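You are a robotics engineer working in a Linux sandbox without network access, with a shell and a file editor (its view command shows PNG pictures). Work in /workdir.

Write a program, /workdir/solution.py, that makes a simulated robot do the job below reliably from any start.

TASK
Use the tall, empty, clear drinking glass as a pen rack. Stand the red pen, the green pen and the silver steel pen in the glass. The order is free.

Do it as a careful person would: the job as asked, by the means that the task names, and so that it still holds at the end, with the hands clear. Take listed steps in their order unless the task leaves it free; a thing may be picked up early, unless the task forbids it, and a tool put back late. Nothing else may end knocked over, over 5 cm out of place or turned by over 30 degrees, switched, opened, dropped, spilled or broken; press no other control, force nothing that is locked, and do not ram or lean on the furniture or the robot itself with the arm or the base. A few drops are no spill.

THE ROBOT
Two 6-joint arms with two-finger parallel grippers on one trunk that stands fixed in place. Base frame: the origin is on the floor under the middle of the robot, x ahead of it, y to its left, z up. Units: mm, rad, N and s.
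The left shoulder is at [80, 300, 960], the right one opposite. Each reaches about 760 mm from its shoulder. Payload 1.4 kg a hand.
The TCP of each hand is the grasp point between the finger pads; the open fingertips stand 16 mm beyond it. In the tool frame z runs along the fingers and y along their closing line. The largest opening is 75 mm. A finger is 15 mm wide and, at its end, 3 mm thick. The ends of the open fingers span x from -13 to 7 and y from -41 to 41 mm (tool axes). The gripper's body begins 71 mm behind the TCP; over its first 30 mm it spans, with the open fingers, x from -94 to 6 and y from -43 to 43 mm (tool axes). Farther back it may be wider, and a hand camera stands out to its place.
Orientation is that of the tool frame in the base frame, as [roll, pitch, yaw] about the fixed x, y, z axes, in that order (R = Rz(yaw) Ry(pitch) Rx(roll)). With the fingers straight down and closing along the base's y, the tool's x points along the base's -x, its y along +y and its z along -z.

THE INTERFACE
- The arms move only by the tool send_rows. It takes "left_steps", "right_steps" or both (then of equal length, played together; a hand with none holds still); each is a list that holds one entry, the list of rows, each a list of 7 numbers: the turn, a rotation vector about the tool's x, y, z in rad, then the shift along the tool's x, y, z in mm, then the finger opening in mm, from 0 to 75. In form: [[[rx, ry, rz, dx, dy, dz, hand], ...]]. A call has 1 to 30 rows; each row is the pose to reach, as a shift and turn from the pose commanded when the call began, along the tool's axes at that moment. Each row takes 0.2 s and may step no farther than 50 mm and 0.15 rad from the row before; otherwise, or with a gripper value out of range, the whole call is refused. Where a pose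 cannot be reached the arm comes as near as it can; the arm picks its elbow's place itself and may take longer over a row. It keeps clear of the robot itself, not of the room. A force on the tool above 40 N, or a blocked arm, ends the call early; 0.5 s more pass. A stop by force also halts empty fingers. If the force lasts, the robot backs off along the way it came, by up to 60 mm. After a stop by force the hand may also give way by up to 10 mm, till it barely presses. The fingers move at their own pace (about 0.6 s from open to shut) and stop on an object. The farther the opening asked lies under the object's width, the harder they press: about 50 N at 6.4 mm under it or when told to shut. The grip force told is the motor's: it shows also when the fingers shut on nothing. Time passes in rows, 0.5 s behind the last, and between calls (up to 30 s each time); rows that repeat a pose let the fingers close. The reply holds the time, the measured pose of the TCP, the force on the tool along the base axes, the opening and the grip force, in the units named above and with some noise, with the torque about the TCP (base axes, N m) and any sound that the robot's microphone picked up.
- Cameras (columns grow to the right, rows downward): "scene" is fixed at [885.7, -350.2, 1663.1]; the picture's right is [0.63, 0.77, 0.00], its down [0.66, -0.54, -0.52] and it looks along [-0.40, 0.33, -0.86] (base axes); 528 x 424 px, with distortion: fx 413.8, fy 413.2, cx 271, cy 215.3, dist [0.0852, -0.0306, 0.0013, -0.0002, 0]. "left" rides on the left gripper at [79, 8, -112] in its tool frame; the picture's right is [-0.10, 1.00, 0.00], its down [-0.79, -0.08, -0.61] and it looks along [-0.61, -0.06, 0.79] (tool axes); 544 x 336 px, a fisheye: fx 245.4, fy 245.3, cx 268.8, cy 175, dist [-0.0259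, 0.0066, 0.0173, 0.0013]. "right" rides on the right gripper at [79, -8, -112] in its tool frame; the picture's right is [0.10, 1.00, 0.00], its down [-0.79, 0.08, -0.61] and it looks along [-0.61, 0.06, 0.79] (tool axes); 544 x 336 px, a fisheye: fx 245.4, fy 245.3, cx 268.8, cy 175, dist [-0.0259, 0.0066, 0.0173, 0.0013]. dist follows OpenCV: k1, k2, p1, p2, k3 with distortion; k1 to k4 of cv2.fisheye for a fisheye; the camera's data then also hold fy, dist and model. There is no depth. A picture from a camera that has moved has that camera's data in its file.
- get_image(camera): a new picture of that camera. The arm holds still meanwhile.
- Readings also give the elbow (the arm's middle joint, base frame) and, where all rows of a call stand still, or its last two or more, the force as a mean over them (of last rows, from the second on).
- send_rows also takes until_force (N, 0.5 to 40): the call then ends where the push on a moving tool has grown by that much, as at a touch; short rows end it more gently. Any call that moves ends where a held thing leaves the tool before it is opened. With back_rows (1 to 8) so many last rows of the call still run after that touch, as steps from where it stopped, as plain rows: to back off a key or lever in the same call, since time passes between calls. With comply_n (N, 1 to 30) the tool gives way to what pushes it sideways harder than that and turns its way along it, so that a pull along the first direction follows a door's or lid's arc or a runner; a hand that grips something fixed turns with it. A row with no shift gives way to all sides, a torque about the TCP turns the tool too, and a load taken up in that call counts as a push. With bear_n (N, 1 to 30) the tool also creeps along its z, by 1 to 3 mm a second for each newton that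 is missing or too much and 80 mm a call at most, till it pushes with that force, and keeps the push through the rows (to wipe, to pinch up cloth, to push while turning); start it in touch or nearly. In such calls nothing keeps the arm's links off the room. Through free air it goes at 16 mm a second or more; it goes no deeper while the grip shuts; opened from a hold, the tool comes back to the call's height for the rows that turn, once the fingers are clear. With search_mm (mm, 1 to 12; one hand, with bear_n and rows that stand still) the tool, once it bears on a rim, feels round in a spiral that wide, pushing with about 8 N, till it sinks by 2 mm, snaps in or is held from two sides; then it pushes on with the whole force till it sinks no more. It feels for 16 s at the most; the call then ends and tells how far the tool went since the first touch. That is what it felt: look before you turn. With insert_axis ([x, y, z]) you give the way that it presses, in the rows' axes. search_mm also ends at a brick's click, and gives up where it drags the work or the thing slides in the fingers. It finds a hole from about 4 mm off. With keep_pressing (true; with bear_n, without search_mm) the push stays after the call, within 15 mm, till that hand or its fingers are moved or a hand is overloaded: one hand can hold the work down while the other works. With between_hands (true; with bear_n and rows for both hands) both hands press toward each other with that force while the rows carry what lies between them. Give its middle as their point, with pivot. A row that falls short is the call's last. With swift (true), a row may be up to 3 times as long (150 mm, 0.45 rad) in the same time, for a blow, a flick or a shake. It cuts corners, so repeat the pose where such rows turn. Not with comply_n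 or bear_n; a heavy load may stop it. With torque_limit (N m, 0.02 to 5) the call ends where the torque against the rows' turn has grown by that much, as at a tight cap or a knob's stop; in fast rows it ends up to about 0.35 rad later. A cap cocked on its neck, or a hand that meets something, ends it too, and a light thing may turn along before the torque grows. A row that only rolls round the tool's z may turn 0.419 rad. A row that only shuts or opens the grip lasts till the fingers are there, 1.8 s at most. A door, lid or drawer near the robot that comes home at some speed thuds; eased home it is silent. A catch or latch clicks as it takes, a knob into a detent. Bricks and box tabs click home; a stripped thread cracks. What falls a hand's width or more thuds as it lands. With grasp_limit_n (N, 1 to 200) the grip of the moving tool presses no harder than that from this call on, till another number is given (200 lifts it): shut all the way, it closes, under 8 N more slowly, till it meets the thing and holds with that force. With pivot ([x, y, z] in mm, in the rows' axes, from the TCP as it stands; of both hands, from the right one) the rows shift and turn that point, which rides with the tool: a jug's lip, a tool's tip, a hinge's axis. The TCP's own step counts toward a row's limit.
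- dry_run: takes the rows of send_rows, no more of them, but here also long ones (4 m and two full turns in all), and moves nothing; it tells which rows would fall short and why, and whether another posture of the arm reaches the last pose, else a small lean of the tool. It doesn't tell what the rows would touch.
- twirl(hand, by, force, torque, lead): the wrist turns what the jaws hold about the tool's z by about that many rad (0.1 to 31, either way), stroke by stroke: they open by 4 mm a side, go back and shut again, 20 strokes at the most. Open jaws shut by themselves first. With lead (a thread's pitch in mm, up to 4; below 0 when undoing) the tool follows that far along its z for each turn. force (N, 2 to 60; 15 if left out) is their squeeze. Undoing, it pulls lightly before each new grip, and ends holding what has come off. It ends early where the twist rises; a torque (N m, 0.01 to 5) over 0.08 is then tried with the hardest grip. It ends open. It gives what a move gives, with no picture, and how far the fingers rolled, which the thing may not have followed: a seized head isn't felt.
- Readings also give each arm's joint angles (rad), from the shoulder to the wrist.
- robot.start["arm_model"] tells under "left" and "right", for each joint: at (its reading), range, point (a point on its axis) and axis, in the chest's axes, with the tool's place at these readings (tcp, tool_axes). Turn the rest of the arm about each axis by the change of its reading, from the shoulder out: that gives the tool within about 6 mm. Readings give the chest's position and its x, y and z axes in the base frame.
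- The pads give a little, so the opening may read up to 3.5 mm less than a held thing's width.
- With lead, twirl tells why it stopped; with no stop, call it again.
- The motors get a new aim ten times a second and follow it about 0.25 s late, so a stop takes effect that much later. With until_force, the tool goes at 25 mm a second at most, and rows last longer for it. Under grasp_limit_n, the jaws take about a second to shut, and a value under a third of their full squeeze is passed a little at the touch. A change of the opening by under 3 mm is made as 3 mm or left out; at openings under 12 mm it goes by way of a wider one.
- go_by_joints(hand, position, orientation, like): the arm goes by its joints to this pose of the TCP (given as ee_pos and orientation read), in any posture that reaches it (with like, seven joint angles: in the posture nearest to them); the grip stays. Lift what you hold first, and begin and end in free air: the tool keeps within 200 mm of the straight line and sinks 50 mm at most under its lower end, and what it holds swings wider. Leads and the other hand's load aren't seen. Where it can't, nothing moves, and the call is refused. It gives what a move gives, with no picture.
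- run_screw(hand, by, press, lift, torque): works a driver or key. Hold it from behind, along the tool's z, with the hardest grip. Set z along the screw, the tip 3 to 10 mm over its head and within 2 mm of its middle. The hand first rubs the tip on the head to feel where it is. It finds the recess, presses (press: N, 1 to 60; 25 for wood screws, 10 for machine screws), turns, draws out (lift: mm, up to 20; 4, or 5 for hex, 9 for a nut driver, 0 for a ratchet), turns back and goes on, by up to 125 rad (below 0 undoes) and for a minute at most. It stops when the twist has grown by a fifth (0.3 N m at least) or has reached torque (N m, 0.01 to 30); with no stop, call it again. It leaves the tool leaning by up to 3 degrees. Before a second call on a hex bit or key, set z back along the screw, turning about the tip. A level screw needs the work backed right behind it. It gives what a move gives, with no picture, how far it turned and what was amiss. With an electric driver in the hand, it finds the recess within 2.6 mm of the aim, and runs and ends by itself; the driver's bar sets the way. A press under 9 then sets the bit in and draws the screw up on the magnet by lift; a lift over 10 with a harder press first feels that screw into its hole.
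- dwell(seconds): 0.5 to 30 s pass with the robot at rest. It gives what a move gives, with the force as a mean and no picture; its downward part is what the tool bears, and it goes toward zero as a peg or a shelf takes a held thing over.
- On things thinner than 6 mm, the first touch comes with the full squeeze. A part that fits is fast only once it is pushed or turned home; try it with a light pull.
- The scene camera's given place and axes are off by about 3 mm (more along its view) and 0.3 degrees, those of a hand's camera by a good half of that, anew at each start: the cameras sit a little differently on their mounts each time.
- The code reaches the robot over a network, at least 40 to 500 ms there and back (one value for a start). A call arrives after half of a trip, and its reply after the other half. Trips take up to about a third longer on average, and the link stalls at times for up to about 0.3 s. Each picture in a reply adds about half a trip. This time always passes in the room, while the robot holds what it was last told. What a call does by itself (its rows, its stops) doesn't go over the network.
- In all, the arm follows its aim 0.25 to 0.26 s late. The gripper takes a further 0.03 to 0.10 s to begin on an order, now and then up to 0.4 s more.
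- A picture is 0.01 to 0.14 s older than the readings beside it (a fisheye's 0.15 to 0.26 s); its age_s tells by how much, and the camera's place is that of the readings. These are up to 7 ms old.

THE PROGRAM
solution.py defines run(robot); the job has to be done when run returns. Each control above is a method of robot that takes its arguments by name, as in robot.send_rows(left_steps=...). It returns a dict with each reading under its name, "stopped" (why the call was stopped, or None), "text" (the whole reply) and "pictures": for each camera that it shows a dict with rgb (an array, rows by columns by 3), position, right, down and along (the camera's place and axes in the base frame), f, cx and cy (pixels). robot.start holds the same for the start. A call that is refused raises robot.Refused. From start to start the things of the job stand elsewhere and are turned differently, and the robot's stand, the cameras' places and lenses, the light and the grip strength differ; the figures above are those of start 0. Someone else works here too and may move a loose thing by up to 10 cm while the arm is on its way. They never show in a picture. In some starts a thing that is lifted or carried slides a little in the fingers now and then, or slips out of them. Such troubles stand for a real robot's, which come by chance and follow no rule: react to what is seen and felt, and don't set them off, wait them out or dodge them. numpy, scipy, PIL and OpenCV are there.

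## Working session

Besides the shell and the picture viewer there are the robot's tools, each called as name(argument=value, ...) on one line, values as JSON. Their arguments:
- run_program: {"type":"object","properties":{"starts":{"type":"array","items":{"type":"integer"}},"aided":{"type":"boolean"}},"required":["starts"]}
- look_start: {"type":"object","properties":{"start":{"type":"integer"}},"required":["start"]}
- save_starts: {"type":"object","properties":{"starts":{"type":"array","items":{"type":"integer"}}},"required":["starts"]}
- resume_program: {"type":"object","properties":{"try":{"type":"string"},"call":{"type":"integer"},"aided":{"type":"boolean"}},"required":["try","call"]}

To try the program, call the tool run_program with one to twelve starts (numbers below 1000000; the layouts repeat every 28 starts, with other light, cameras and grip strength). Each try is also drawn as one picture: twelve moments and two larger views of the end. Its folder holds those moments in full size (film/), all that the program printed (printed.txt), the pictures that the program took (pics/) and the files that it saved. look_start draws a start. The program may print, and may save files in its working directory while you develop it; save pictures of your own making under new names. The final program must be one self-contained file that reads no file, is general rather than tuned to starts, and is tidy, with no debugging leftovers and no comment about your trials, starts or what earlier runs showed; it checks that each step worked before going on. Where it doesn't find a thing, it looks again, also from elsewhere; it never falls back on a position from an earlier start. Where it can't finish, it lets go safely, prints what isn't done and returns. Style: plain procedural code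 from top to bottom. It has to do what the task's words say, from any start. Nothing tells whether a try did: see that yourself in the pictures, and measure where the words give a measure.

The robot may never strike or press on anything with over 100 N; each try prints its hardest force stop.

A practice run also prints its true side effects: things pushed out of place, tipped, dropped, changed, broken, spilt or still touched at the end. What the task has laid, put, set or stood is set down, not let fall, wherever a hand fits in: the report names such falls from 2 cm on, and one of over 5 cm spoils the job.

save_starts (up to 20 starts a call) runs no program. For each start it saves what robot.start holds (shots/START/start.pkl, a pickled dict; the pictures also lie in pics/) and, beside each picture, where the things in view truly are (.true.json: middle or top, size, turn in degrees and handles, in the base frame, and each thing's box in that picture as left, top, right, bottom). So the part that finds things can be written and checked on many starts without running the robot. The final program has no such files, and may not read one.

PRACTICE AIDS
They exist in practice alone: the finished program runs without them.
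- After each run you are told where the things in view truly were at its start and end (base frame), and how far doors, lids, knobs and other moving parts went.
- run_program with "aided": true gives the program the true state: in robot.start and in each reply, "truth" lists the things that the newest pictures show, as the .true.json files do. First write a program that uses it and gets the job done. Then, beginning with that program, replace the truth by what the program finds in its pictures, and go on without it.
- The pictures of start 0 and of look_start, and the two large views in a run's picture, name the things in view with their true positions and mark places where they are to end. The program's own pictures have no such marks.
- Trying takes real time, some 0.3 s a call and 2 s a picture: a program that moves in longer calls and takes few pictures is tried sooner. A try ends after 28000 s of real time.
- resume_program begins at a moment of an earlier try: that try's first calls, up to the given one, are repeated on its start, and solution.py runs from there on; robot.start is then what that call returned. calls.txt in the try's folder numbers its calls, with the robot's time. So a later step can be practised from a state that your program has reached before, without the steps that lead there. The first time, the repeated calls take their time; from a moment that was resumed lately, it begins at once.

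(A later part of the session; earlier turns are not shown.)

```bash
cd /workdir && sed -n 420,900p solution.py
```

```text
    outline = [0.4, 0.1, 0.1, 0.1] @ outline_scores(cam, at_height(places, TABLE))
    return peak(0.3 * ring[allowed][likely] + outline, places)


def aimed_at_glass(cam, world, margin=0.0):
    """A hand's camera, turned so that it shows the glass where that is known to be; None if that is not clear."""
    rim = at_height(world["glass"], RIM)
    sight, distance = unit(rim - cam["position"]), norm(rim - cam["position"])
    offsets = plane_grid(0, *facing_axes(cam, rim, UP), 0.13 * distance, 1.5).reshape(-1, 3)
    view, feet = masked(cam, posts_of(world, with_glass=False)[1:]), at_height(world["glass"], TABLE) + offsets
    rolls = np.arange(-8, 9, 2) * DEG
    scores = np.array([[0.55, 0.15, 0.15, 0.15] @ outline_scores(turned_camera(view, roll * sight), feet)
                       - 1.4 * roll**2 - 3 * (norm(offsets) / distance)**2 for roll in rolls])
    offset, score = peak(scores.max(0), offsets)
    if score < max(GLASS_MATCH - 0.04, scores[:, norm(offsets - offset) > 20].max() + margin):
        return None
    cam = turned_camera(cam, rolls[np.argmax(scores.max(1))] * sight)
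    return turned_camera(cam, np.cross(unit(rim + offset - cam["position"]), sight))


# ---------------------------------------------------------------- finding lying pens

def pen_evidence(cam, grid, step):
    """Where something stands out from the colour around it: at all, as red, as green, and as neither."""
    picture = sample(cam, cam["rgb"], grid)
    clear = cv2.erode(sample(cam, cam["clear"], grid), np.ones((3, 3), np.uint8))[..., None]
    # Masked places are chequered black and white, so that they cancel in the median.
    chequer = (255 * (np.indices(clear.shape).sum(0) % 2)).astype(np.uint8)
    background = cv2.medianBlur(np.where(clear, picture, chequer), int(54 / step) | 1)
    change = (log_colours(picture) - log_colours(background)) * clear
    red, green, blue = np.moveaxis(change, -1, 0)
    evidence = {"any": np.tanh(cv2.blur(abs(change).mean(-1), (3, 3)) / 0.12)**2,
                "red": np.clip((red - np.maximum(green, blue) - 0.12) / 0.25, 0, 1),
                "green": np.clip((green - np.maximum(red, blue) - 0.04) / 0.15, 0, 1)}
    evidence["steel"] = evidence["any"] * (1 - 2 * evidence["red"] - 2 * evidence["green"])
    return {kind: (value - 0.25) * clear[..., 0] for kind, value in evidence.items()}


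def pen_pattern(name):
    """A pen with its point forward, as the strips in which each kind of evidence counts for or against it."""
    half = PEN_LENGTH[name] / 2
    alone = [(-0.5, -half, half, 17, 25), (-0.2, half + 2, half + 22, -5, 5), (-0.2, -half - 22, -half - 2, -5, 5)]
    if name == "steel":
        return [("any", alone), (name, [(0.9, -half, half - 3, -5, 5)])]
    body = [(0.3 * weight, *extent) for weight, *extent in alone] + [(0.28, -half, half - 3, -4, 4)]
    barrel = [(0.58, -62, 20, -4, 4), (-0.12, -90, -62, -4, 4), (-0.12, 20, 54, -4, 4), (-0.3, -62, 20, 10, 20)]
    return [("any", body), (name, barrel)]


def strip_kernel(strips, angle, step):
    """The weighted sum of the means over strips (weight, from and to along, from and to beside) at this angle."""
    offsets, kernel = plane_grid(0, *np.eye(2), 100, step), 0
    along, beside = offsets @ heading(angle), abs(offsets @ heading(angle + np.pi / 2))
    for weight, start, end, inner, outer in strips:
        depth = np.minimum(np.minimum(along - start, end - along), np.minimum(beside - inner, outer - beside))
        strip = np.clip(depth / step + 0.5, 0, 1)
        kernel = kernel + weight * strip / strip.sum()
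    return kernel


def match_strips(evidence, strips, angle, step):
    return cv2.filter2D(evidence, -1, strip_kernel(strips, angle, step), borderType=cv2.BORDER_CONSTANT)


def find_lying_pen(cam, name, xy, reach, yaws, bias=lambda xy: 0.0):
    """The best match for a pen on the table within reach of xy, as its middle, yaw and score."""
    for step in (2.5, 1.0):
        grid = level_grid(xy, TABLE + PEN_RADIUS, np.add(reach, 96), step)
        evidence, score = pen_evidence(cam, grid, step), -np.inf
        base = np.where((abs(grid[..., :2] - xy) <= reach).all(-1), bias(grid[..., :2]), -9)
        for angle in yaws:
            scores = sum(match_strips(evidence[kind], strips, angle, step) for kind, strips in pen_pattern(name))
            if (base + scores).max() > score:
                (xy, score), yaw = peak(base + scores, grid[..., :2]), angle
        reach, yaws = 10, yaw + np.arange(-4, 5) * DEG
    return {"xy": xy, "yaw": yaw, "score": score}


def edges_across(cam, xy, reach, yaw):
    """A fine grid on a lying pen's level, how sharply the colour changes there across yaw, and what is in view."""
    grid = level_grid(xy, TABLE + PEN_RADIUS, reach, 0.8, yaw)
    clear = cv2.erode(sample(cam, cam["clear"], grid), np.ones((3, 1), np.uint8))
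    colours = cv2.blur(sample(cam, cam["colours"], grid), (5, 1))
    return grid[..., :2], abs(shifted(colours, 0, 0.5) - shifted(colours, 0, -0.5)).mean(-1) * clear, clear


def trace_pen(cam, name, pen):
    """Set a pen's line sideways and in yaw by its two sharp edges, which tell it from the hand's soft shadow."""
    best = {"score": -np.inf}
    for swing in np.arange(-16, 17) * DEG:
        grid, sharpness, clear = edges_across(cam, pen["xy"], (PEN_LENGTH[name] / 2 - 10, 36), pen["yaw"] + swing)
        edge = cv2.dilate(np.tanh((sharpness / 0.035)**2), np.ones((5, 1), np.uint8))
        both = np.minimum(shifted(edge, 0, 5.5), shifted(edge, 0, -5.5))
        both = cv2.GaussianBlur(both, (1, 7), 1.5)
        scores = both.sum(1) / np.maximum(clear.sum(1), 60) - 0.5 * swing**2
        xy, score = peak(scores - 0.2 * np.linspace(-1, 1, len(grid))**2, grid.mean(1))
        if score > best["score"]:
            best = {"xy": xy, "yaw": pen["yaw"] + swing, "score": score}
    return best


def find_pen_end(cam, end, yaw):
    """How far toward yaw from this point a pen begins."""
    grid, sharpness, clear = edges_across(cam, end, (44, 8), yaw)
    sharpness, seen = np.sort(sharpness, 0)[-4:].mean(0), clear.mean(0) > 0.6
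    body, ground = np.percentile(sharpness[seen], [80, 10]) if seen.any() else (1, 0)
    on_pen = np.clip((sharpness - ground) / (0.5 * (body - ground) + 1e-6), 0, 1) - 0.5
    along = (grid.mean(0) - end) @ heading(yaw)
    return along[np.argmin(np.cumsum(np.where(seen, on_pen, 1e-3 * along)))] + 2


def search_table(cam, world, name, corner):
    """A pen's best match on the near part of the table, clear of the things that lie behind the bottle."""
    def bias(xy):
        inside = (xy > corner - 15).all(-1) & (xy[..., 0] < corner[0] + 420) & (xy < world["bottle"] - [45, 70]).any(-1)
        return np.where(inside, 0, -9) - 0.15 * sum(norm(xy - place) < 70 for place in world["doubts"][name])

    if name == "steel":
        cam = masked(inside_edge(inside_edge(cam, corner, 0.0), corner, np.pi / 2), pens=world["lying"].items())
    cam = masked(cam, posts_of(world, with_glass=name == "steel" or name in world["standing"]))
    return find_lying_pen(cam, name, WORK_CENTRE, WORK_REACH, np.arange(0, 360, 6) * DEG, bias)


# ---------------------------------------------------------------- finding upright pens

def changes(cam, later, tip, down, faint=0.05):
    """A grid that faces the camera around a pen's lower end, and how clearly its points have changed, shadows apart.

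    The later picture is from the same place, but for the little that a soft arm creeps.
    """
    along, across = facing_axes(cam, tip, down)
    grid = plane_grid(tip - 30 * along, along, across, (120, 105), FINE)
    now, then = (sample(cam, view["colours"], grid) for view in (later, cam))
    crept = (shifted(then, *creep) for creep in zip(*combinations(*[np.arange(-3, 3.1, 0.5)] * 2)))
    then = min(crept, key=lambda then: np.abs(np.gradient((now - then).mean(-1))).sum())
    change = np.clip(128 + 100 * (now - then), 0, 255).astype(np.uint8)
    change = abs(change.astype(np.float32) - cv2.medianBlur(change, 35)).mean(-1) / 100
    contrast = cv2.morphologyEx(then, cv2.MORPH_GRADIENT, np.ones((3, 3))).mean(-1)
    return grid, cv2.blur(np.tanh((change / (faint + 0.35 * contrast + 2 * np.median(change)))**2), (3, 5))


def cells_behind(cam, grid, points):
    """The rows and columns of a grid that lie on the lines of sight to these points."""
    corner, steps = grid[0, 0] - cam["position"], np.array([grid[1, 0], grid[0, 1]]) - grid[0, 0]
    sights, normal = points - cam["position"], np.cross(*steps)
    cells = (sights * (corner @ normal / (sights @ normal))[..., None] - corner) @ np.linalg.pinv(steps)
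    return tuple(np.moveaxis(cells.round().astype(int).clip(0, np.subtract(grid.shape[:2], 1)), -1, 0))


def lower_end_scores(cam, later, name, tip, down, places):
    """How well a picture shows a hanging pen's lower end at each place, how the pen is swung, and toward which axis."""
    grid, changed = changes(cam, later, tip, down)
    narrow = changed - np.maximum(shifted(changed, 0, 9), shifted(changed, 0, -9))
    along, across = facing_axes(cam, tip, down)
    strips = [(0.7, (45 - PEN_LENGTH[name]) * (along @ down), 0, -3, 3), (0.3, -20, 0, -3, 3), (-0.4, 0, 20, -3, 3)]
    angles, cells = np.arange(-44, 45, 2) * DEG, cells_behind(cam, grid, places)
    scores = np.array([match_strips(narrow, strips, angle, FINE) - 0.25 * angle**2 for angle in angles])
    return scores.max(0)[cells], np.sin(angles[scores.argmax(0)[cells]]) * (along @ down), across


def find_held_pen(views, name, tip, down, fingers):
    """A hanging pen's lower end and direction near the expected ones, and the cameras that show it.

    Each view is a picture without the pen and a later one with it. The search goes farthest along the
    fingers, which is where the end swings to when the pen turns between them.
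    """
    beside = unit(np.cross(down, fingers))
    offsets = np.stack(combinations(np.arange(-81, 82, 1.5), *[np.arange(-42, 43, 1.5)] * 2), -1)
    places = tip + offsets @ [np.cross(beside, down), beside, down]
    scores, swings, axes = map(np.array, zip(*[lower_end_scores(*view, name, tip, down, places) for view in views]))
    best = np.argmax(np.maximum(scores, 0.25).sum(0) - 0.2 * norm(offsets / [55, 30, 36])**2)
    seen = scores[:, best] > HELD_MATCH
    swing = np.linalg.solve(axes[seen].T @ axes[seen] + 0.1 * np.eye(3), axes[seen].T @ swings[seen, best])
    return places[best], unit(down + swing), [cam for (cam, _), shows in zip(views, seen) if shows]


def leans_in_glass(cam, later, glass):
    """Whether something new runs from the glass's floor up over its rim, as a pen that stands in it does."""
    grid, changed = changes(cam, later, at_height(glass, FLOOR + 25), -UP, faint=0.025)
    feet = np.vstack([circle(glass, radius, FLOOR) for radius in (8, 16, 24)])
    lines = np.linspace(feet[:, None], circle(glass, RIM_RADIUS - 7, RIM + 8), 30)[5:]
    return changed[cells_behind(cam, grid, lines)].mean(0).max() > STANDING_MATCH


# ---------------------------------------------------------------- planning
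# A grasp names the pen and the hand. Its "flip" (0 or pi) picks the end of the pen that lies ahead of the fingers and
# "ahead" is the length of that part. "skew" turns the tool about the upright, "lean" tips it along the pen and "roll"
# about it. With "fetch" the pen is only to be brought to a handier place.

def grasp_pose(spot, yaw, lean, roll):
    """The tool over a lying pen: x toward yaw, fingers leaning that way, rolled about the pen."""
    rot = turn(2, yaw) @ turn(0, np.pi + roll) @ turn(1, lean)
    return at_height(spot, TABLE + PEN_RADIUS) - on_held_pen(lean, 0)[..., 2:] * rot[..., 2], rot


def pinch_spot(grasp, pen):
    """Where and at what yaw the fingers take a lying pen, so that grasp["ahead"] of its length lies ahead of them."""
    yaw = pen["yaw"] + grasp["flip"]
    return pen["xy"] + heading(yaw) * (PEN_LENGTH[grasp["name"]] / 2 - grasp["ahead"]), yaw + grasp["skew"]


def hover_offset(rot):
    return 32 * UP - 14 * rot[..., 2]


def grasp_cost(world, name, hand, spot, yaw, lean, roll, least_room=11):
    """How awkward it is to pinch or lay a pen at these spots; infinite where it can't be done."""
    pos, rot = grasp_pose(spot, yaw, lean, roll)
    q, room = inverse(hand, pos, rot)
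    room = np.minimum(room, inverse(hand, pos + hover_offset(rot), rot)[1])
    inside = (spot - world["corner"]).min(-1)
    usable = (room > least_room) & (inside > -8)
    gap = np.zeros(len(spot))
    gap[usable] = clearance(*arm_balls(hand, q[usable]), posts_of(world))
    cost = 0.12 * (roll / DEG)**2 + 2.5 * np.maximum(24 - room, 0)
    cost += 1.5 * (np.maximum(24 - gap, 0) + np.maximum(14 - inside, 0))
    for other, pen in world["lying"].items():
        if other != name:
            cost += np.interp(gap_to_segment(spot, *pen_ends(other, pen)), [0, 20, 24, 40], [250, 150, 24, 0])
    for failure in world["failures"]:
        if failure["hand"] == hand:
            cost += 25 * (norm(spot - failure["spot"]) < 20) * (abs(lean - failure["lean"]) < 0.2)
    return np.where(usable & (gap > 6), cost, np.inf)


def footing(glass, down):
    """Where a pen along `down` stands on the glass's floor if it passes the rim on the side that it leans to."""
    slope = down[..., :2] / down[..., 2:]
    return at_height(glass + 18 * unit(slope) - (RIM - FLOOR) * slope, FLOOR)


def plan_entry(world, hand, lean, ahead):
    """The easiest way for this hand to lead a pen into the glass, leaning away from those that are in it.

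    Gives the cost, the tool's orientation, the way that the pen leans, and how far above the glass's
    floor the pen has to be let go for the fingers to stay off the rim.
    """
    glass, tip = world["glass"], on_held_pen(lean, ahead)
    toward = glass - BASE[hand][:2]
    swerve, bearing, slant = np.radians(combinations(np.arange(-30, 31, 10), np.arange(0, 360, 30), [7, 13, 19]))
    yaw = np.arctan2(toward[1], toward[0]) + swerve
    way = heading(yaw + bearing)
    tilt = Rotation.from_rotvec(slant[:, None] * np.cross(UP, at_height(way, 0))).as_matrix()
    rot = tilt @ turn(2, yaw) @ turn(1, np.pi / 2 + lean)
    low = footing(glass, -tilt[..., 2]) - rot @ tip
    underside = low[:, None] + FINGER_UNDERSIDE @ np.swapaxes(rot, 1, 2)
    over_rim = abs(norm(underside[..., :2] - glass) - RIM_RADIUS) < 6
    lift = np.where(over_rim, RIM + 1 - underside[..., 2], 0).max(1).clip(0)
    room = gap = np.inf
    for pos in (low + lift[:, None] * UP, at_height(glass, RIM + 55) - rot @ tip):
        q, spare = inverse(hand, pos, rot)
        balls = arm_balls(hand, q)
        room, gap = np.minimum(room, spare), np.minimum(gap, clearance(*balls, posts_of(world, with_glass=False)))
    cost = (0.1 * abs(swerve) + 0.6 * (slant - 7 * DEG)) / DEG + 1.2 * np.maximum(lift - 3, 0)
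    shaft = pos + rot @ on_held_pen(lean, ahead - 35)
    cost += np.interp(sight_gap(world["viewpoints"][0], shaft, *balls), [0, 12, 26], [70, 50, 0])
    cost += np.maximum(20 - room, 0) + 0.5 * np.maximum(32 - room, 0) + np.maximum(35 - gap, 0)
    cost += 3 * (2 - len(world["standing"])) * np.maximum(-way[:, 0], 0)
    for leaning in world["standing"].values():
        cost += 10 * np.maximum(way @ leaning + 0.3, 0) + 30 * np.maximum(-heading(yaw) @ leaning - 0.7, 0)
    cost[(room < 5) | (gap < 12) | (lift > 28) | (rot[:, 2, 2] > np.sin(20 * DEG))] = np.inf
    best = np.argmin(cost)
    return {"cost": cost[best], "rot": rot[best], "way": way[best], "lift": lift[best]}


def standing_grasps(world, name, xy, yaw):
    """For pens lying at xy: the cost and (side, flip, lean, roll) of the best grasp that can stand each one up."""
    best, grasps = np.full(len(xy), np.inf), np.zeros((len(xy), 4))
    for hand in SIDE:
        for lean in np.arange(0, 31, 5) * DEG:
            entry = plan_entry(world, hand, lean, PEN_LENGTH[name] - END_GRIP[name])["cost"]
            for flip, roll in zip(*combinations([0, np.pi], np.arange(-12, 13, 4) * DEG)) if np.isfinite(entry) else ():
                spot = xy - heading(yaw + flip) * (PEN_LENGTH[name] / 2 - END_GRIP[name])
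                cost = entry + grasp_cost(world, name, hand, spot, yaw + flip, lean, roll)
                better = cost < best
                grasps[better] = SIDE[hand], flip, lean, roll
                best[better] = cost[better]
    return best, grasps


def free_places(world, name):
    """Places (xy, yaw) on the near part of the table where a pen may be laid, and the cost of going on from each."""
    depth, y, yaw = combinations(np.arange(35, 170, 22), np.arange(-300, 380, 25), np.arange(0, 180, 15) * DEG)
    xy = np.c_[world["corner"][0] + depth, y]
    body = xy[:, None] + heading(yaw)[:, None] * np.linspace(-0.5, 0.5, 9)[:, None] * PEN_LENGTH[name]
    free = (body > world["corner"] + 26).all((1, 2))
    for post, radius, _ in posts_of(world):
        free &= norm(body - post).min(1) > radius + 40
    for other, pen in world["lying"].items():
        if other != name:
            free &= gap_to_segment(body, *pen_ends(other, pen)).min(1) > 40
    if not free.any():
        raise Setback(f"there is no free place for the {name} pen")
    xy, yaw = xy[free], yaw[free]
    cost = standing_grasps(world, name, xy, yaw)[0]
    cost = np.where(np.isfinite(cost), np.minimum(cost, 100), 100 + 0.3 * norm(xy - xy[np.argmin(cost)]))
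    return np.vstack([xy, xy]), np.r_[yaw, yaw + np.pi], np.r_[cost, cost]


def plan_laying(world, grasp, places):
    """The cost and the tool's pose for laying a held pen at the best of these places."""
    name, (xy, yaw, onward) = grasp["name"], places
    spot = xy + heading(yaw) * (PEN_LENGTH[name] / 2 - grasp["ahead"])
    rolls = np.array([-12, 0, 12]) * DEG
    costs = onward + [0.5 * grasp_cost(world, name, grasp["hand"], spot, yaw, grasp["lean"], roll) for roll in rolls]
    i, j = np.unravel_index(np.argmin(costs), costs.shape)
    return costs[i, j], grasp_pose(spot[j], yaw[j], grasp["lean"], rolls[i])


def plan_fetching(world, name):
    """The best grasp with which a lying pen can be brought to a handier place."""
    pen, half = world["lying"][name], PEN_LENGTH[name] / 2
    places = free_places(world, name)
    flip, skew, lean, roll, shift = combinations(
        [0, np.pi], np.arange(-24, 25, 8) * DEG, np.arange(-45, 31, 5) * DEG, np.arange(-20, 21, 5) * DEG,
        np.linspace(-1, 1, 5) * (half - 28))
    spot = pen["xy"] + heading(pen["yaw"] + flip) * shift[:, None]
    grasps = []
    for hand in SIDE:
        costs = grasp_cost(world, name, hand, spot, pen["yaw"] + flip + skew, lean, roll)
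        costs += 0.1 * (abs(lean / DEG) + abs(shift)) + 0.05 * (skew / DEG)**2
        for i in np.argsort(costs)[:min(20, np.isfinite(costs).sum())]:
            grasp = {"name": name, "hand": hand, "flip": flip[i], "skew": skew[i], "lean": lean[i], "roll": roll[i],
                     "ahead": half - shift[i], "fetch": True}
            grasps.append({**grasp, "cost": costs[i] + plan_laying(world, grasp, places)[0]})
    return min(grasps, key=lambda grasp: grasp["cost"], default={"cost": np.inf})


def plan_grasp(world, name):
    """The grasp that takes a lying pen straight to the glass or, where that is much harder, one that fetches it."""
    pen = world["lying"][name]
    (cost,), ((side, flip, lean, roll),) = standing_grasps(world, name, pen["xy"][None], np.array([pen["yaw"]]))
    grasp = {"name": name, "hand": "left" if side > 0 else "right", "flip": flip, "skew": 0.0, "lean": lean,
             "roll": roll, "ahead": PEN_LENGTH[name] - END_GRIP[name], "fetch": False, "cost": cost}
    bother = 20 + 30 * world["fetches"][name]
    if cost > bother + 15:
        fetching = plan_fetching(world, name)
        if fetching["cost"] + bother < cost:
            return fetching
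    return grasp


def plan_watching(world, hand, working_poses):
    """A pose from which this hand's camera sees the glass's mouth, clear of the working arm and unlike other views."""
    mouth = at_height(world["glass"], RIM + 20)
    toward = mouth - BASE[hand]
    yaw, distance, dip = combinations(np.arctan2(toward[1], toward[0]) + np.arange(-40, 41, 10) * DEG,
                                      np.arange(320, 681, 30), np.array([26, 34, 42]) * DEG)
    sight = at_height(heading(yaw) * np.cos(dip)[:, None], -np.sin(dip))
    rot = turn(2, yaw) @ turn(1, np.pi / 2 + dip + 20 * DEG)
    camera = mouth - distance[:, None] * sight
    q, room = inverse(hand, camera - rot @ HAND_CAMERA, rot)
    balls = arm_balls(hand, q, held_balls(None))
    gap = clearance(*balls, posts_of(world))
    for pose in working_poses:
        gap = np.minimum(gap, gap_between(*balls, *arm_balls(OTHER[hand], inverse(OTHER[hand], *pose)[0])) - 25)
    to_bottle = world["bottle"] - world["glass"]
    cost = 0.15 * distance + 0.5 * np.maximum(70 - gap, 0) + 50 * (sight @ working_poses[-1][1][:, 2])**2
    cost += 0.4 * np.maximum(75 - abs(heading(yaw + np.pi / 2) @ to_bottle), 0)
    for point in (mouth - 20 * UP, mouth + 60 * UP):
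        cost += np.interp(sight_gap(world["viewpoints"][0], point, *balls), [0, 25, 50], [60, 35, 0])
    for viewpoint in world["viewpoints"]:
        likeness = sight @ unit(mouth - viewpoint)
        cost += 50 * likeness**2 + 150 * likeness**12
    cost[(room < 10) | (gap < 35)] = np.inf
    best = np.argmin(cost)
    if np.isinf(cost[best]):
        raise Setback(f"the {hand} hand has no place to watch from")
    return camera[best] - rot[best] @ HAND_CAMERA, rot[best]


def plan_route(world, hand, start, goal, other_q, grasp):
    """Joint angles along a short way from start to goal that keeps clear of everything, and a pen over the table."""
    def detours(q):
        pos, rot, _ = forward(hand, q)
        shifts = np.stack(combinations([40, 0, -40, -90, -180], [0, -35, 35, -80, 80], [0, 40, 90, 180]), -1)
        vias, room = inverse(hand, pos + shifts @ turn(2, q[0]).T, rot)
        return [q, *vias[room > 3]]

    def route(*vias):
        corners = [start, *vias, goal]
        legs = [np.linspace(a, b, int(abs(b - a).max() / 0.04) + 2)[1:] for a, b in zip(corners, corners[1:])]
        path = np.vstack([start] + legs)
        centres, radii = arm_balls(hand, path, own_balls)
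        gap = np.minimum(clearance(centres, radii, posts_of(world)), gap_between(centres, radii, *other_balls) - 15)
        risk = (np.maximum(45 - gap, 0) / 8)**2
        if grasp is not None:
            pen = centres[:, radii == PEN_RADIUS].mean(1)
            risk += np.maximum(50 - (pen[:, :2] - world["corner"]).min(1), 0) / 15
        squeeze = max(min(10, gap[0] - 2, gap[-1] - 2) - gap.min(), 0)
        cost = norm(np.diff(centres, axis=0)).max(-1) @ (1 + risk[1:]) + 1000 * squeeze
        return {"cost": cost, "squeeze": squeeze, "vias": vias, "path": path}

    own_balls, other_balls = held_balls(grasp), arm_balls(OTHER[hand], other_q, held_balls(None))
    firsts, seconds = detours(start), detours(goal)
    best = min((route(a, b) for a in firsts[::12] for b in seconds[::12]), key=lambda way: way["cost"])
    for _ in range(2):
        best = min((route(via, best["vias"][1]) for via in firsts), key=lambda way: way["cost"])
        best = min((route(best["vias"][0], via) for via in seconds), key=lambda way: way["cost"])
    if best["squeeze"] > 6:
        raise Setback(f"there is no clear way for the {hand} hand")
    return best["path"]


# ---------------------------------------------------------------- moving

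def tool_pose(rig, hand):
    return pose_in(rig["read"], hand)


def joint_angles(rig, hand):
    return inverse(hand, *tool_pose(rig, hand))[0]


def place_of(rig, hand, point):
    """Where a point that is given in tool axes is now."""
    pos, rot = tool_pose(rig, hand)
    return pos + rot @ point


def look(rig, camera):
    reply = rig["robot"].get_image(camera=camera)
    return prepare(reply["pictures"][camera], camera, rig["read"])


def come_to_rest(rig, hand):
    """Wait until the soft arm has stopped swinging. Gives the reason if the robot stopped it meanwhile."""
    for _ in range(6):
        before = tool_pose(rig, hand)[0]
        rig["read"] = rig["robot"].dwell(seconds=0.5)
        if rig["read"]["stopped"] or norm(tool_pose(rig, hand)[0] - before) < 2:
            break
    return rig["read"]["stopped"]


def follow(rig, hand, positions, rotations):
    """Lead the tool through these poses. Rows count from the measured pose, which takes up the joints' lag."""
    (pos, rot), start = tool_pose(rig, hand), joint_angles(rig, hand)
    reachable = np.clip(inverse(hand, positions, rotations)[0], JOINT_LOW + 0.02, JOINT_HIGH - 0.02)
    positions, rotations, _ = forward(hand, reachable)
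    for first in range(0, len(positions), 30):
        ps, rs = positions[first:first + 30], rotations[first:first + 30]
        turns = Rotation.from_matrix(rot.T @ rs).as_rotvec()
        rows = np.c_[turns, (ps - pos) @ rot, np.full(len(ps), rig["grip"][hand])]
        rig["read"] = rig["robot"].send_rows(**{hand + "_steps": [rows.tolist()]})
        stopped, pos, rot = rig["read"]["stopped"], ps[-1], rs[-1]
        if stopped:
            break
    if stopped or abs(reachable - start).max() > 0.1:
        stopped = come_to_rest(rig, hand) or stopped
    for holder in SIDE:
        if rig["held"][holder] and rig["read"][holder + "_opening"] < PINCHED[0]:
            rig["held"][holder] = None
            raise Setback(f"the pen has slipped out of the {holder} hand")
    if stopped:
        raise Setback(f"the {hand} hand was stopped: {stopped}")


def glide(rig, hand, pos, rot):
    """Move the tool slowly along a straight line, and more slowly where the joints of a stretched arm would race."""
    def poses(count):
        share = np.linspace(0, 1, count + 1)[:, None]
        return start + share * (pos - start), start_rot @ Rotation.from_rotvec(share * twist).as_matrix()

    start, start_rot = tool_pose(rig, hand)
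    twist = Rotation.from_matrix(start_rot.T @ rot).as_rotvec()
    joint_rate = 10 * abs(np.diff(inverse(hand, *poses(10))[0], axis=0)).max()
    positions, rotations = poses(int(max(norm(pos - start) / 12, norm(twist) / 0.06, joint_rate / 0.05)) + 1)
    follow(rig, hand, positions[1:], rotations[1:])


def nudge(rig, hand, shift):
    pos, rot = tool_pose(rig, hand)
    glide(rig, hand, pos + shift, rot)


def settle(rig, hand, pos, rot):
    """Go to a near pose, closely but for its height."""
    glide(rig, hand, pos, rot)
    for _ in range(2):
        error = pos - tool_pose(rig, hand)[0]
```

```bash
cd /workdir && sed -n 900,1337p solution.py
```

```text
        error = pos - tool_pose(rig, hand)[0]
        if norm(error * [1, 1, 0.3]) > 3.5:
            nudge(rig, hand, error * [1, 1, 0.5])


def lower(rig, hand, point, top, goal):
    """Lower a point of the tool along the line from top to goal; tells whether something held it up on the way.

    The soft arm shows a touch by no longer following. Going from rest, its friction takes up some of the command first.
    """
    overdrive = -12.0
    for _ in range(40):
        here = place_of(rig, hand, point)
        height = here[2] - goal[2]
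        if height < 2 or overdrive > 10:
            break
        step = np.clip(height - 34, 6, 6 if overdrive > 0 else 20)
        aim = goal + (top - goal) * np.clip((height - step) / (top[2] - goal[2]), 0, 1)
        astray = (aim - here)[:2]
        nudge(rig, hand, at_height(0.7 * astray * (norm(astray) > 2), -step))
        sunk = here[2] - place_of(rig, hand, point)[2]
        if sunk > 0.35 * step or sunk < -3:
            overdrive = np.clip(min(step - sunk, sunk), -8, 0)
        else:
            overdrive = min(overdrive + step - sunk, max(overdrive, 0) + 6.5)
    return overdrive > 10


def withdraw(rig, hand, shift):
    """Raise the tool by this shift, also where it has been pressing down."""
    goal = tool_pose(rig, hand)[0] + shift
    nudge(rig, hand, 20 * UP)
    for _ in range(3):
        rest = goal - tool_pose(rig, hand)[0]
        if rest[2] > 8:
            nudge(rig, hand, rest)


def rise_clear(rig, world, hand):
    """Raise a hand off the table, or straight out of the glass with any pen that it holds."""
    pos, rot = tool_pose(rig, hand)
    grasp = rig["held"][hand]
    tip = pos + rot @ on_held_pen(grasp["lean"], grasp["ahead"]) if grasp else pos
    if pos[2] < TABLE + 40:
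        withdraw(rig, hand, hover_offset(rot))
    elif norm(tip[:2] - world["glass"]) < 140 and tip[2] < RIM + 45:
        withdraw(rig, hand, (RIM + 55 - tip[2]) * UP)


def travel(rig, world, hand, pos, rot):
    """Go to a far pose around whatever stands in the way."""
    start, (goal, room) = joint_angles(rig, hand), inverse(hand, pos, rot)
    if room < 0:
        raise Setback(f"a pose is out of the {hand} arm's reach")
    if abs(goal - start).max() < 0.08:
        return
    path = plan_route(world, hand, start, goal, joint_angles(rig, OTHER[hand]), rig["held"][hand])
    positions, rotations, _ = forward(hand, path)
    twists = Rotation.from_matrix(np.swapaxes(rotations[:-1], 1, 2) @ rotations[1:]).magnitude()
    steps = [norm(np.diff(positions, axis=0)) / 32, twists / 0.11, abs(np.diff(path, axis=0)).max(1) / 0.11]
    rows = np.r_[0, np.cumsum(np.max(steps, 0) + 1e-6)]
    share = np.linspace(0, 1, int(rows[-1] * 1.2) + 3)[1:]
    eased = rows[-1] * (share - 0.055 * np.sin(2 * np.pi * share))
    follow(rig, hand, *forward(hand, np.stack([np.interp(eased, rows, joint) for joint in path.T], -1))[:2])


def set_grip(rig, hand, opening):
    rig["grip"][hand] = opening
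    pos, rot = tool_pose(rig, hand)
    follow(rig, hand, np.array([pos] * 2), np.array([rot] * 2))


def park(rig, world, hand):
    """Take a hand back to its side, where it hides none of the table."""
    rot = turn(2, 0.35 * SIDE[hand]) @ turn(1, np.pi - 0.2) @ turn(2, 0.6 * SIDE[hand])
    travel(rig, world, hand, np.array([240.0, 430.0 * SIDE[hand], 950.0]), rot)


# ---------------------------------------------------------------- looking round

def take_stock(world, cam, found):
    """Add to the world what this picture shows of the things that are not yet in `found`."""
    if cam["model"] != "fisheye":
        world["edges"] = np.where(np.isnan(world["edges"]), find_corner(cam), world["edges"])
    elif "glass" in found:
        cam = aimed_at_glass(cam, world) or cam
    if "bottle" not in found:
        place, score = find_bottle(cam)
        if score > BOTTLE_MATCH:
            world["bottle"] = place
            found.add("bottle")
    if "glass" not in found:
        place, score = find_glass(cam, WORK_CENTRE + [60, 0], WORK_REACH, world["bottle"])
        if score > GLASS_MATCH:
            world["glass"] = place
            found.add("glass")
    corner = np.where(np.isnan(world["edges"]), WORK_CENTRE - WORK_REACH, world["edges"])
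    for name in ("red", "green", "steel"):
        if name not in found:
            pen = search_table(cam, world, name, corner)
            if pen["score"] > PEN_MATCH + 0.15 * (name in world["standing"]):
                # A half hidden pen matches in the wrong place each time, so a hand's closer sighting of it stands.
                match, closer = world["sightings"].get(name, (NOWHERE, None))
                world["lying"][name] = {**(closer if norm(pen["xy"] - match) < 8 else pen), "match": pen["xy"]}
                found.add(name)
    # Where an edge is not seen, the table is only known to reach as far as the things on it.
    things = [pen["xy"] - 10 for pen in world["lying"].values()] + [world["glass"] - FOOT_RADIUS, world["corner"]]
    world["corner"] = np.where(np.isnan(world["edges"]), np.min(things, 0), world["edges"])


def survey(rig, world):
    """Find the things afresh. Where one is missing, look again with each arm elsewhere, and with its camera too."""
    world["lying"], found = {}, set()
    take_stock(world, look(rig, "scene"), found)
    found |= world["confirmed"]
    for hand, x, y, yaw in LOOKOUTS:
        if len(found) == len(PEN_LENGTH) + 2:
            break
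        rot = turn(2, yaw) @ turn(1, np.pi - 25 * DEG)
        rig["grip"][hand] = WIDE
        travel(rig, world, hand, np.array([x, y, 1115.0]) - rot @ HAND_CAMERA, rot)
        for camera in ("scene", hand):
            take_stock(world, look(rig, camera), found)
        park(rig, world, hand)
    if "glass" not in found:
        raise Setback("the glass is not seen standing on the table")


# ---------------------------------------------------------------- picking up and laying down

def look_closely(cam, grasp, pen):
    """A lying pen as a close picture shows it, placed by the end that is nearer to the fingers."""
    name, half = grasp["name"], PEN_LENGTH[grasp["name"]] / 2
    seen = trace_pen(cam, name, pen)
    inward = seen["yaw"] + grasp["flip"] + np.pi * (grasp["ahead"] < half)
    shift = find_pen_end(cam, seen["xy"] - half * heading(inward), inward)
    seen = trace_pen(cam, name, {**seen, "xy": seen["xy"] + shift * heading(inward)})
    return seen


def pinch_pose(grasp, pen):
    return grasp_pose(*pinch_spot(grasp, pen), grasp["lean"], grasp["roll"])


def hover(rig, world, grasp):
    """Bring the open hand over a lying pen. Gives the pen and the table's edges as its camera shows them."""
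    hand, name, pen = grasp["hand"], grasp["name"], world["lying"][grasp["name"]]
    pos, rot = pinch_pose(grasp, pen)
    rig["grip"][hand] = OPEN
    travel(rig, world, hand, pos + hover_offset(rot), rot)
    settle(rig, hand, pos + hover_offset(rot), rot)
    cam, edges = table_only(look(rig, hand), [(world["corner"] - 10, yaw) for yaw in (0, np.pi / 2)], 30, 9 * DEG)
    sightings = []
    for flip in (0, np.pi):
        match = find_lying_pen(cam, name, pen["xy"], 60, pen["yaw"] + flip + np.arange(-15, 16, 5) * DEG)
        seen = look_closely(cam, grasp, {**match, "yaw": match["yaw"] - flip})
        if match["score"] > PEN_MATCH and seen["score"] > TRACE_MATCH:
            sightings.append({**seen, "score": match["score"] + seen["score"]})
    if not sightings:
        world["doubts"][name].append(pen["match"])
        world["sightings"].pop(name, None)
        raise Setback(f"the {name} pen is not under the hand")
    seen = max(sightings, key=lambda seen: seen["score"])
    # Along a slanting line of sight, a shift of the pen can't be told from an error in the hand's height.
    sight = unit(at_height(seen["xy"], TABLE) - cam["position"])[:2]
    return {**seen, "xy": seen["xy"] - sight * ((seen["xy"] - pen["xy"]) @ sight)}, edges


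def straddle(rig, world, grasp, pen, edges):
    """Set the open fingertips on the table astride a pen. Gives how much more of it lies ahead than was planned."""
    hand, name = grasp["hand"], grasp["name"]
    planned = pinch_spot(grasp, world["lying"][name])[0]
    play = np.clip(min(grasp["ahead"], PEN_LENGTH[name] - grasp["ahead"]) - 22, 4, 22)
    for attempt in range(3):
        (spot, yaw), (pos, rot) = pinch_spot(grasp, pen), pinch_pose(grasp, pen)
        cost = grasp_cost(world, name, hand, spot[None], np.array([yaw]), grasp["lean"], grasp["roll"], least_room=0)
        if norm(spot - planned) > (60 if cost[0] < 40 else 25):
            world["sightings"][name] = world["lying"][name]["match"], pen
            raise Setback(f"the {name} pen lies too far from where it was seen")
        settle(rig, hand, pos + hover_offset(rot), rot)
        touched = lower(rig, hand, np.zeros(3), pos + UP, pos - 14 * UP)
        height_error = pos[2] + OPEN / 2 * abs(np.sin(grasp["roll"])) - tool_pose(rig, hand)[0][2]
        cam = shifted_camera(look(rig, hand), touched * height_error * UP)
        pen = look_closely(table_only(cam, edges, 9, 3 * DEG)[0], grasp, pen)
        if pen["score"] < TRACE_MATCH:
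            raise Setback(f"the {name} pen is not seen between the fingers")
        spot, seen_yaw = pinch_spot(grasp, pen)
        miss = spot - place_of(rig, hand, on_held_pen(grasp["lean"], 0))[:2]
        along, beside = miss @ heading(seen_yaw), miss @ heading(seen_yaw + np.pi / 2)
        if abs(along) < play + attempt and abs(beside) < 7 + attempt and abs(seen_yaw - yaw) < 0.2:
            return along
        withdraw(rig, hand, hover_offset(rot))
    raise Setback(f"the fingers do not get astride the {name} pen")


def pick(rig, world, grasp):
    """Pinch a lying pen and lift it. A grasp that does not work is noted, so that the next plan differs."""
    hand, name = grasp["hand"], grasp["name"]
    world["failures"].append({**grasp, "spot": pinch_spot(grasp, world["lying"][name])[0]})
    grasp["ahead"] += straddle(rig, world, grasp, *hover(rig, world, grasp))
    for opening in (26.0, 16.0, SHUT):
        set_grip(rig, hand, opening)
    if PINCHED[0] < rig["read"][hand + "_opening"] < PINCHED[1]:
        rig["held"][hand] = grasp
        grasp.update(origin=tool_pose(rig, hand), lays=0)
        del world["lying"][name]
        world["sightings"].pop(name, None)
        world["standing"].pop(name, None)
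        world["confirmed"].discard(name)
    else:
        set_grip(rig, hand, OPEN)
    withdraw(rig, hand, hover_offset(tool_pose(rig, hand)[1]))
    if not rig["held"][hand]:
        raise Setback(f"the fingers have not shut on the {name} pen")
    world["failures"].pop()


def set_down(rig, hand, pos):
    """Lower the hand toward pos until it touches, let go and withdraw."""
    lower(rig, hand, np.zeros(3), pos + UP, pos - 14 * UP)
    rig["held"][hand] = None
    set_grip(rig, hand, AJAR + 5)
    withdraw(rig, hand, hover_offset(tool_pose(rig, hand)[1]))


def lay(rig, world, grasp):
    """Lay a held pen on the table where it is handy for the next grasp or, where that fails, back where it was."""
    hand, name = grasp["hand"], grasp["name"]
    grasp["lays"] += 1
    pos, rot = grasp["origin"]
    if grasp["lays"] % 2:
        cost, pose = plan_laying(world, grasp, free_places(world, name))
        if np.isfinite(cost):
            pos, rot = pose
    park(rig, world, OTHER[hand])
    travel(rig, world, hand, pos + hover_offset(rot), rot)
    settle(rig, hand, pos + hover_offset(rot), rot)
    set_down(rig, hand, pos)
    world["fetches"][name] += 1


# ---------------------------------------------------------------- standing a pen in the glass

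def entry_for(world, grasp):
    """The plan for leading a held pen into the glass, with the tool's pose high over it."""
    entry = plan_entry(world, grasp["hand"], grasp["lean"], grasp["ahead"])
    if np.isinf(entry["cost"]):
        raise Setback(f"the {grasp['name']} pen can't be stood with this grasp")
    pos = at_height(world["glass"], RIM + 55) - entry["rot"] @ on_held_pen(grasp["lean"], grasp["ahead"])
    return {**entry, "pose": (pos, entry["rot"])}


def check_glass(rig, world):
    """A new picture of the scene, in which the glass has to be where it was."""
    cam = look(rig, "scene")
    (_, here), (place, best) = (find_glass(cam, world["glass"], reach, world["bottle"]) for reach in (6, 130))
    if best > max(GLASS_MATCH + 0.05, here + 0.1):
        world["glass"], moved = place, norm(place - world["glass"])
        if moved > 20:
            raise Setback("the glass has been moved")
    return cam


def post_watcher(rig, world, grasp):
    """Bring the free hand to where its camera shows the glass clearly. Gives its picture and one of the scene."""
    hand, name = OTHER[grasp["hand"]], grasp["name"]
    working_poses = [pinch_pose(grasp, world["lying"][name]), entry_for(world, grasp)["pose"]]
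    rig["grip"][hand] = WIDE
    for _ in range(3):
        travel(rig, world, hand, *plan_watching(world, hand, working_poses))
        set_grip(rig, hand, WIDE)
        rig["read"] = rig["robot"].dwell(seconds=4.0)
        cam, scene = look(rig, hand), check_glass(rig, world)
        aimed = aimed_at_glass(cam, world, margin=0.05)
        if aimed:
            return {"scene": without_pen(scene, name, world["lying"][name]), hand: aimed}
        world["viewpoints"].append(cam["position"])
    raise Setback(f"the {hand} hand's camera does not show the glass")


def look_again(rig, world, before):
    """Each of the earlier pictures of the glass, paired with a new one from the same place."""
    return [(cam, check_glass(rig, world) if camera == "scene" else look(rig, camera))
            for camera, cam in before.items()]


def centre_pen(rig, world, grasp, entry, before):
    """Bring a held pen's lower end just over the middle of the glass. Gives that end and its direction in tool axes."""
    hand, name, tip = grasp["hand"], grasp["name"], on_held_pen(grasp["lean"], grasp["ahead"])
    down = unit(tip - on_held_pen(grasp["lean"], 0))
    wanted = entry["rot"] @ down
    for attempt in range(4):
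        pos, rot = tool_pose(rig, hand)
        shaft, balls = pos + rot @ (tip - 35 * down), arm_balls(hand, joint_angles(rig, hand))
        views = look_again(rig, world, {camera: cam for camera, cam in before.items()
                                        if camera != "scene" or sight_gap(cam["position"], shaft, *balls) > 11})
        seen_tip, seen_down, cams = find_held_pen(views, name, pos + rot @ tip, rot @ down, rot[:, 2])
        # One view is enough only where it bears out an earlier sighting or, from the side, the grasp.
        from_side = any(abs(unit((seen_tip - cam["position"])[:2]) @ rot[:2, 2]) < 0.8 for cam in cams)
        leeway = 15 if attempt > 0 else 15 * min(grasp["tries"], 2) * from_side
        if len(cams) < (1 if norm(seen_tip - pos - rot @ tip) < leeway else 2):
            raise Setback(f"the {name} pen is not seen clearly over the glass")
        if attempt > 1:
            # The last moves were small, so the sighting before this one still counts.
            seen_tip, seen_down = (seen_tip + pos + rot @ tip) / 2, unit(seen_down + rot @ down)
        tip, down = (seen_tip - pos) @ rot, seen_down @ rot
        ahead, _, forth = down + unit(tip - on_held_pen(grasp["lean"], 0))
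        if abs(np.arctan2(forth, ahead) - grasp["lean"]) > 16 * DEG:
            grasp["lean"] = np.arctan2(forth, ahead)
            raise Setback(f"the {name} pen has turned between the fingers")
        top = at_height(world["glass"] + 5 * entry["way"], RIM + 25)
        if attempt > 0 and norm((seen_tip - top)[:2]) < 6 + attempt and seen_down[2] < -np.cos(26 * DEG):
            return tip, down
        skew = np.cross(seen_down, wanted)
        for share in (1.0, 0.7, 0.4) if norm(skew) > 4 * DEG else ():
            righted = Rotation.from_rotvec(share * skew).as_matrix() @ rot
            if inverse(hand, top - np.outer([0, 120], UP) - righted @ tip, np.array([righted] * 2))[1].min() > 9:
                rot = righted
                break
        settle(rig, hand, top - rot @ tip, rot)
    raise Setback(f"the {name} pen does not come to the middle of the glass")


def lead_in(rig, world, grasp, before):
    """Lead a held pen down to the floor of the glass. Gives the way that it leans there."""
    hand, name = grasp["hand"], grasp["name"]
    check_glass(rig, world)
    entry = entry_for(world, grasp)
    travel(rig, world, hand, *entry["pose"])
    settle(rig, hand, *entry["pose"])
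    tip, down = centre_pen(rig, world, grasp, entry, before)
    goal = footing(world["glass"], tool_pose(rig, hand)[1] @ down) + (entry["lift"] - 5) * UP
    if world["standing"]:
        # Where the other pens cross they can hold this one up, so further tries pass them on either side.
        goal += (0, 11, -11, 0)[grasp["tries"]] * np.cross(UP, at_height(entry["way"], 0))
    if lower(rig, hand, tip, at_height(world["glass"] + 5 * entry["way"], RIM), goal):
        nudge(rig, hand, 12 * UP)
    height = place_of(rig, hand, tip)[2] - FLOOR
    if height > min(max(entry["lift"] + 8, 20) + 7 * grasp["tries"], 43):
        raise Setback(f"the {name} pen is held up in the glass")
    check_glass(rig, world)
    return entry["way"]


def stand(rig, world, grasp, before):
    """Stand a held pen in the glass and let it go."""
    hand, name = grasp["hand"], grasp["name"]
    for grasp["tries"] in range(4):
        try:
            world["standing"][name] = lead_in(rig, world, grasp, before)
            break
        except Setback as setback:
            print("Once more:", setback)
            rise_clear(rig, world, hand)
            if not rig["held"][hand]:
                raise
    else:
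        world["viewpoints"].append(before[OTHER[hand]]["position"])
        raise Setback(f"the {name} pen does not go into the glass")
    rig["held"][hand] = None
    set_grip(rig, hand, AJAR)
    withdraw(rig, hand, 65 * UP)


def confirm(rig, world, grasp, before):
    """Take the hand away and see whether the pen stands in the glass."""
    park(rig, world, grasp["hand"])
    if any([leans_in_glass(*view, world["glass"]) for view in look_again(rig, world, before)]):
        world["confirmed"].add(grasp["name"])


# ---------------------------------------------------------------- the job

def choose_grasp(world):
    """A grasp for the next pen. One that has often not been caught waits its turn."""
    failed = [failure["name"] for failure in world["failures"]]
    for name in sorted(PEN_LENGTH, key=lambda name: failed.count(name) // 5):
        if name in world["lying"]:
            grasp = plan_grasp(world, name)
            if np.isfinite(grasp["cost"]):
                return grasp
            world["doubts"][name].append(world["lying"][name]["match"])
    raise Setback("no pen lies within reach")


def move_one_pen(rig, world):
    """Stand the next pen in the glass, or bring it to a handier place."""
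    grasp = choose_grasp(world)
    if grasp["fetch"]:
        pick(rig, world, grasp)
        lay(rig, world, grasp)
    else:
        before = post_watcher(rig, world, grasp)
        pick(rig, world, grasp)
        stand(rig, world, grasp, before)
        confirm(rig, world, grasp, before)


def clear_hands(rig, world):
    """Lay down a pen that is still held, and take both hands aside."""
    rig["read"] = rig["robot"].dwell(seconds=1.0)
    for hand in SIDE:
        rise_clear(rig, world, hand)
        if rig["held"][hand]:
            lay(rig, world, rig["held"][hand])
    for hand in SIDE:
        park(rig, world, hand)


def run(robot):
    rig = {"robot": robot, "read": robot.start, "grip": dict.fromkeys(SIDE, OPEN), "held": dict.fromkeys(SIDE)}
    world = {
        "glass": NOWHERE, "bottle": NOWHERE,
        "edges": np.full(2, np.nan),                      # the table's near and right edges, as far as they are seen
        "corner": NOWHERE,                                # how far the table is known to reach on those sides
        "lying": {},                                      # each pen on the table, as its middle and yaw
        "standing": {},                                   # each pen let go in the glass, as the way that it leans
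        "confirmed": set(),                               # those of them that were then seen standing there
        "fetches": dict.fromkeys(PEN_LENGTH, 0),          # how often each pen has been laid elsewhere
        "failures": [],                                   # grasps that did not work
        "doubts": {name: [] for name in PEN_LENGTH},      # places where a pen was matched to no avail
        "sightings": {},                                  # where a hand saw a pen that was matched elsewhere
        "viewpoints": [robot.start["pictures"]["scene"]["position"]],  # places from which no further view is needed
    }
    for rounds_left in reversed(range(24)):
        try:
            clear_hands(rig, world)
            survey(rig, world)
            if not world["lying"] or rounds_left < 3:
                break
            move_one_pen(rig, world)
        except (Setback, robot.Refused) as setback:
            print("Starting afresh:", setback)
    for name in PEN_LENGTH:
        if name in world["confirmed"] and name not in world["lying"]:
            print(f"The {name} pen stands in the glass.")
        else:
            print(f"Not done: the {name} pen is not seen standing in the glass.")
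```

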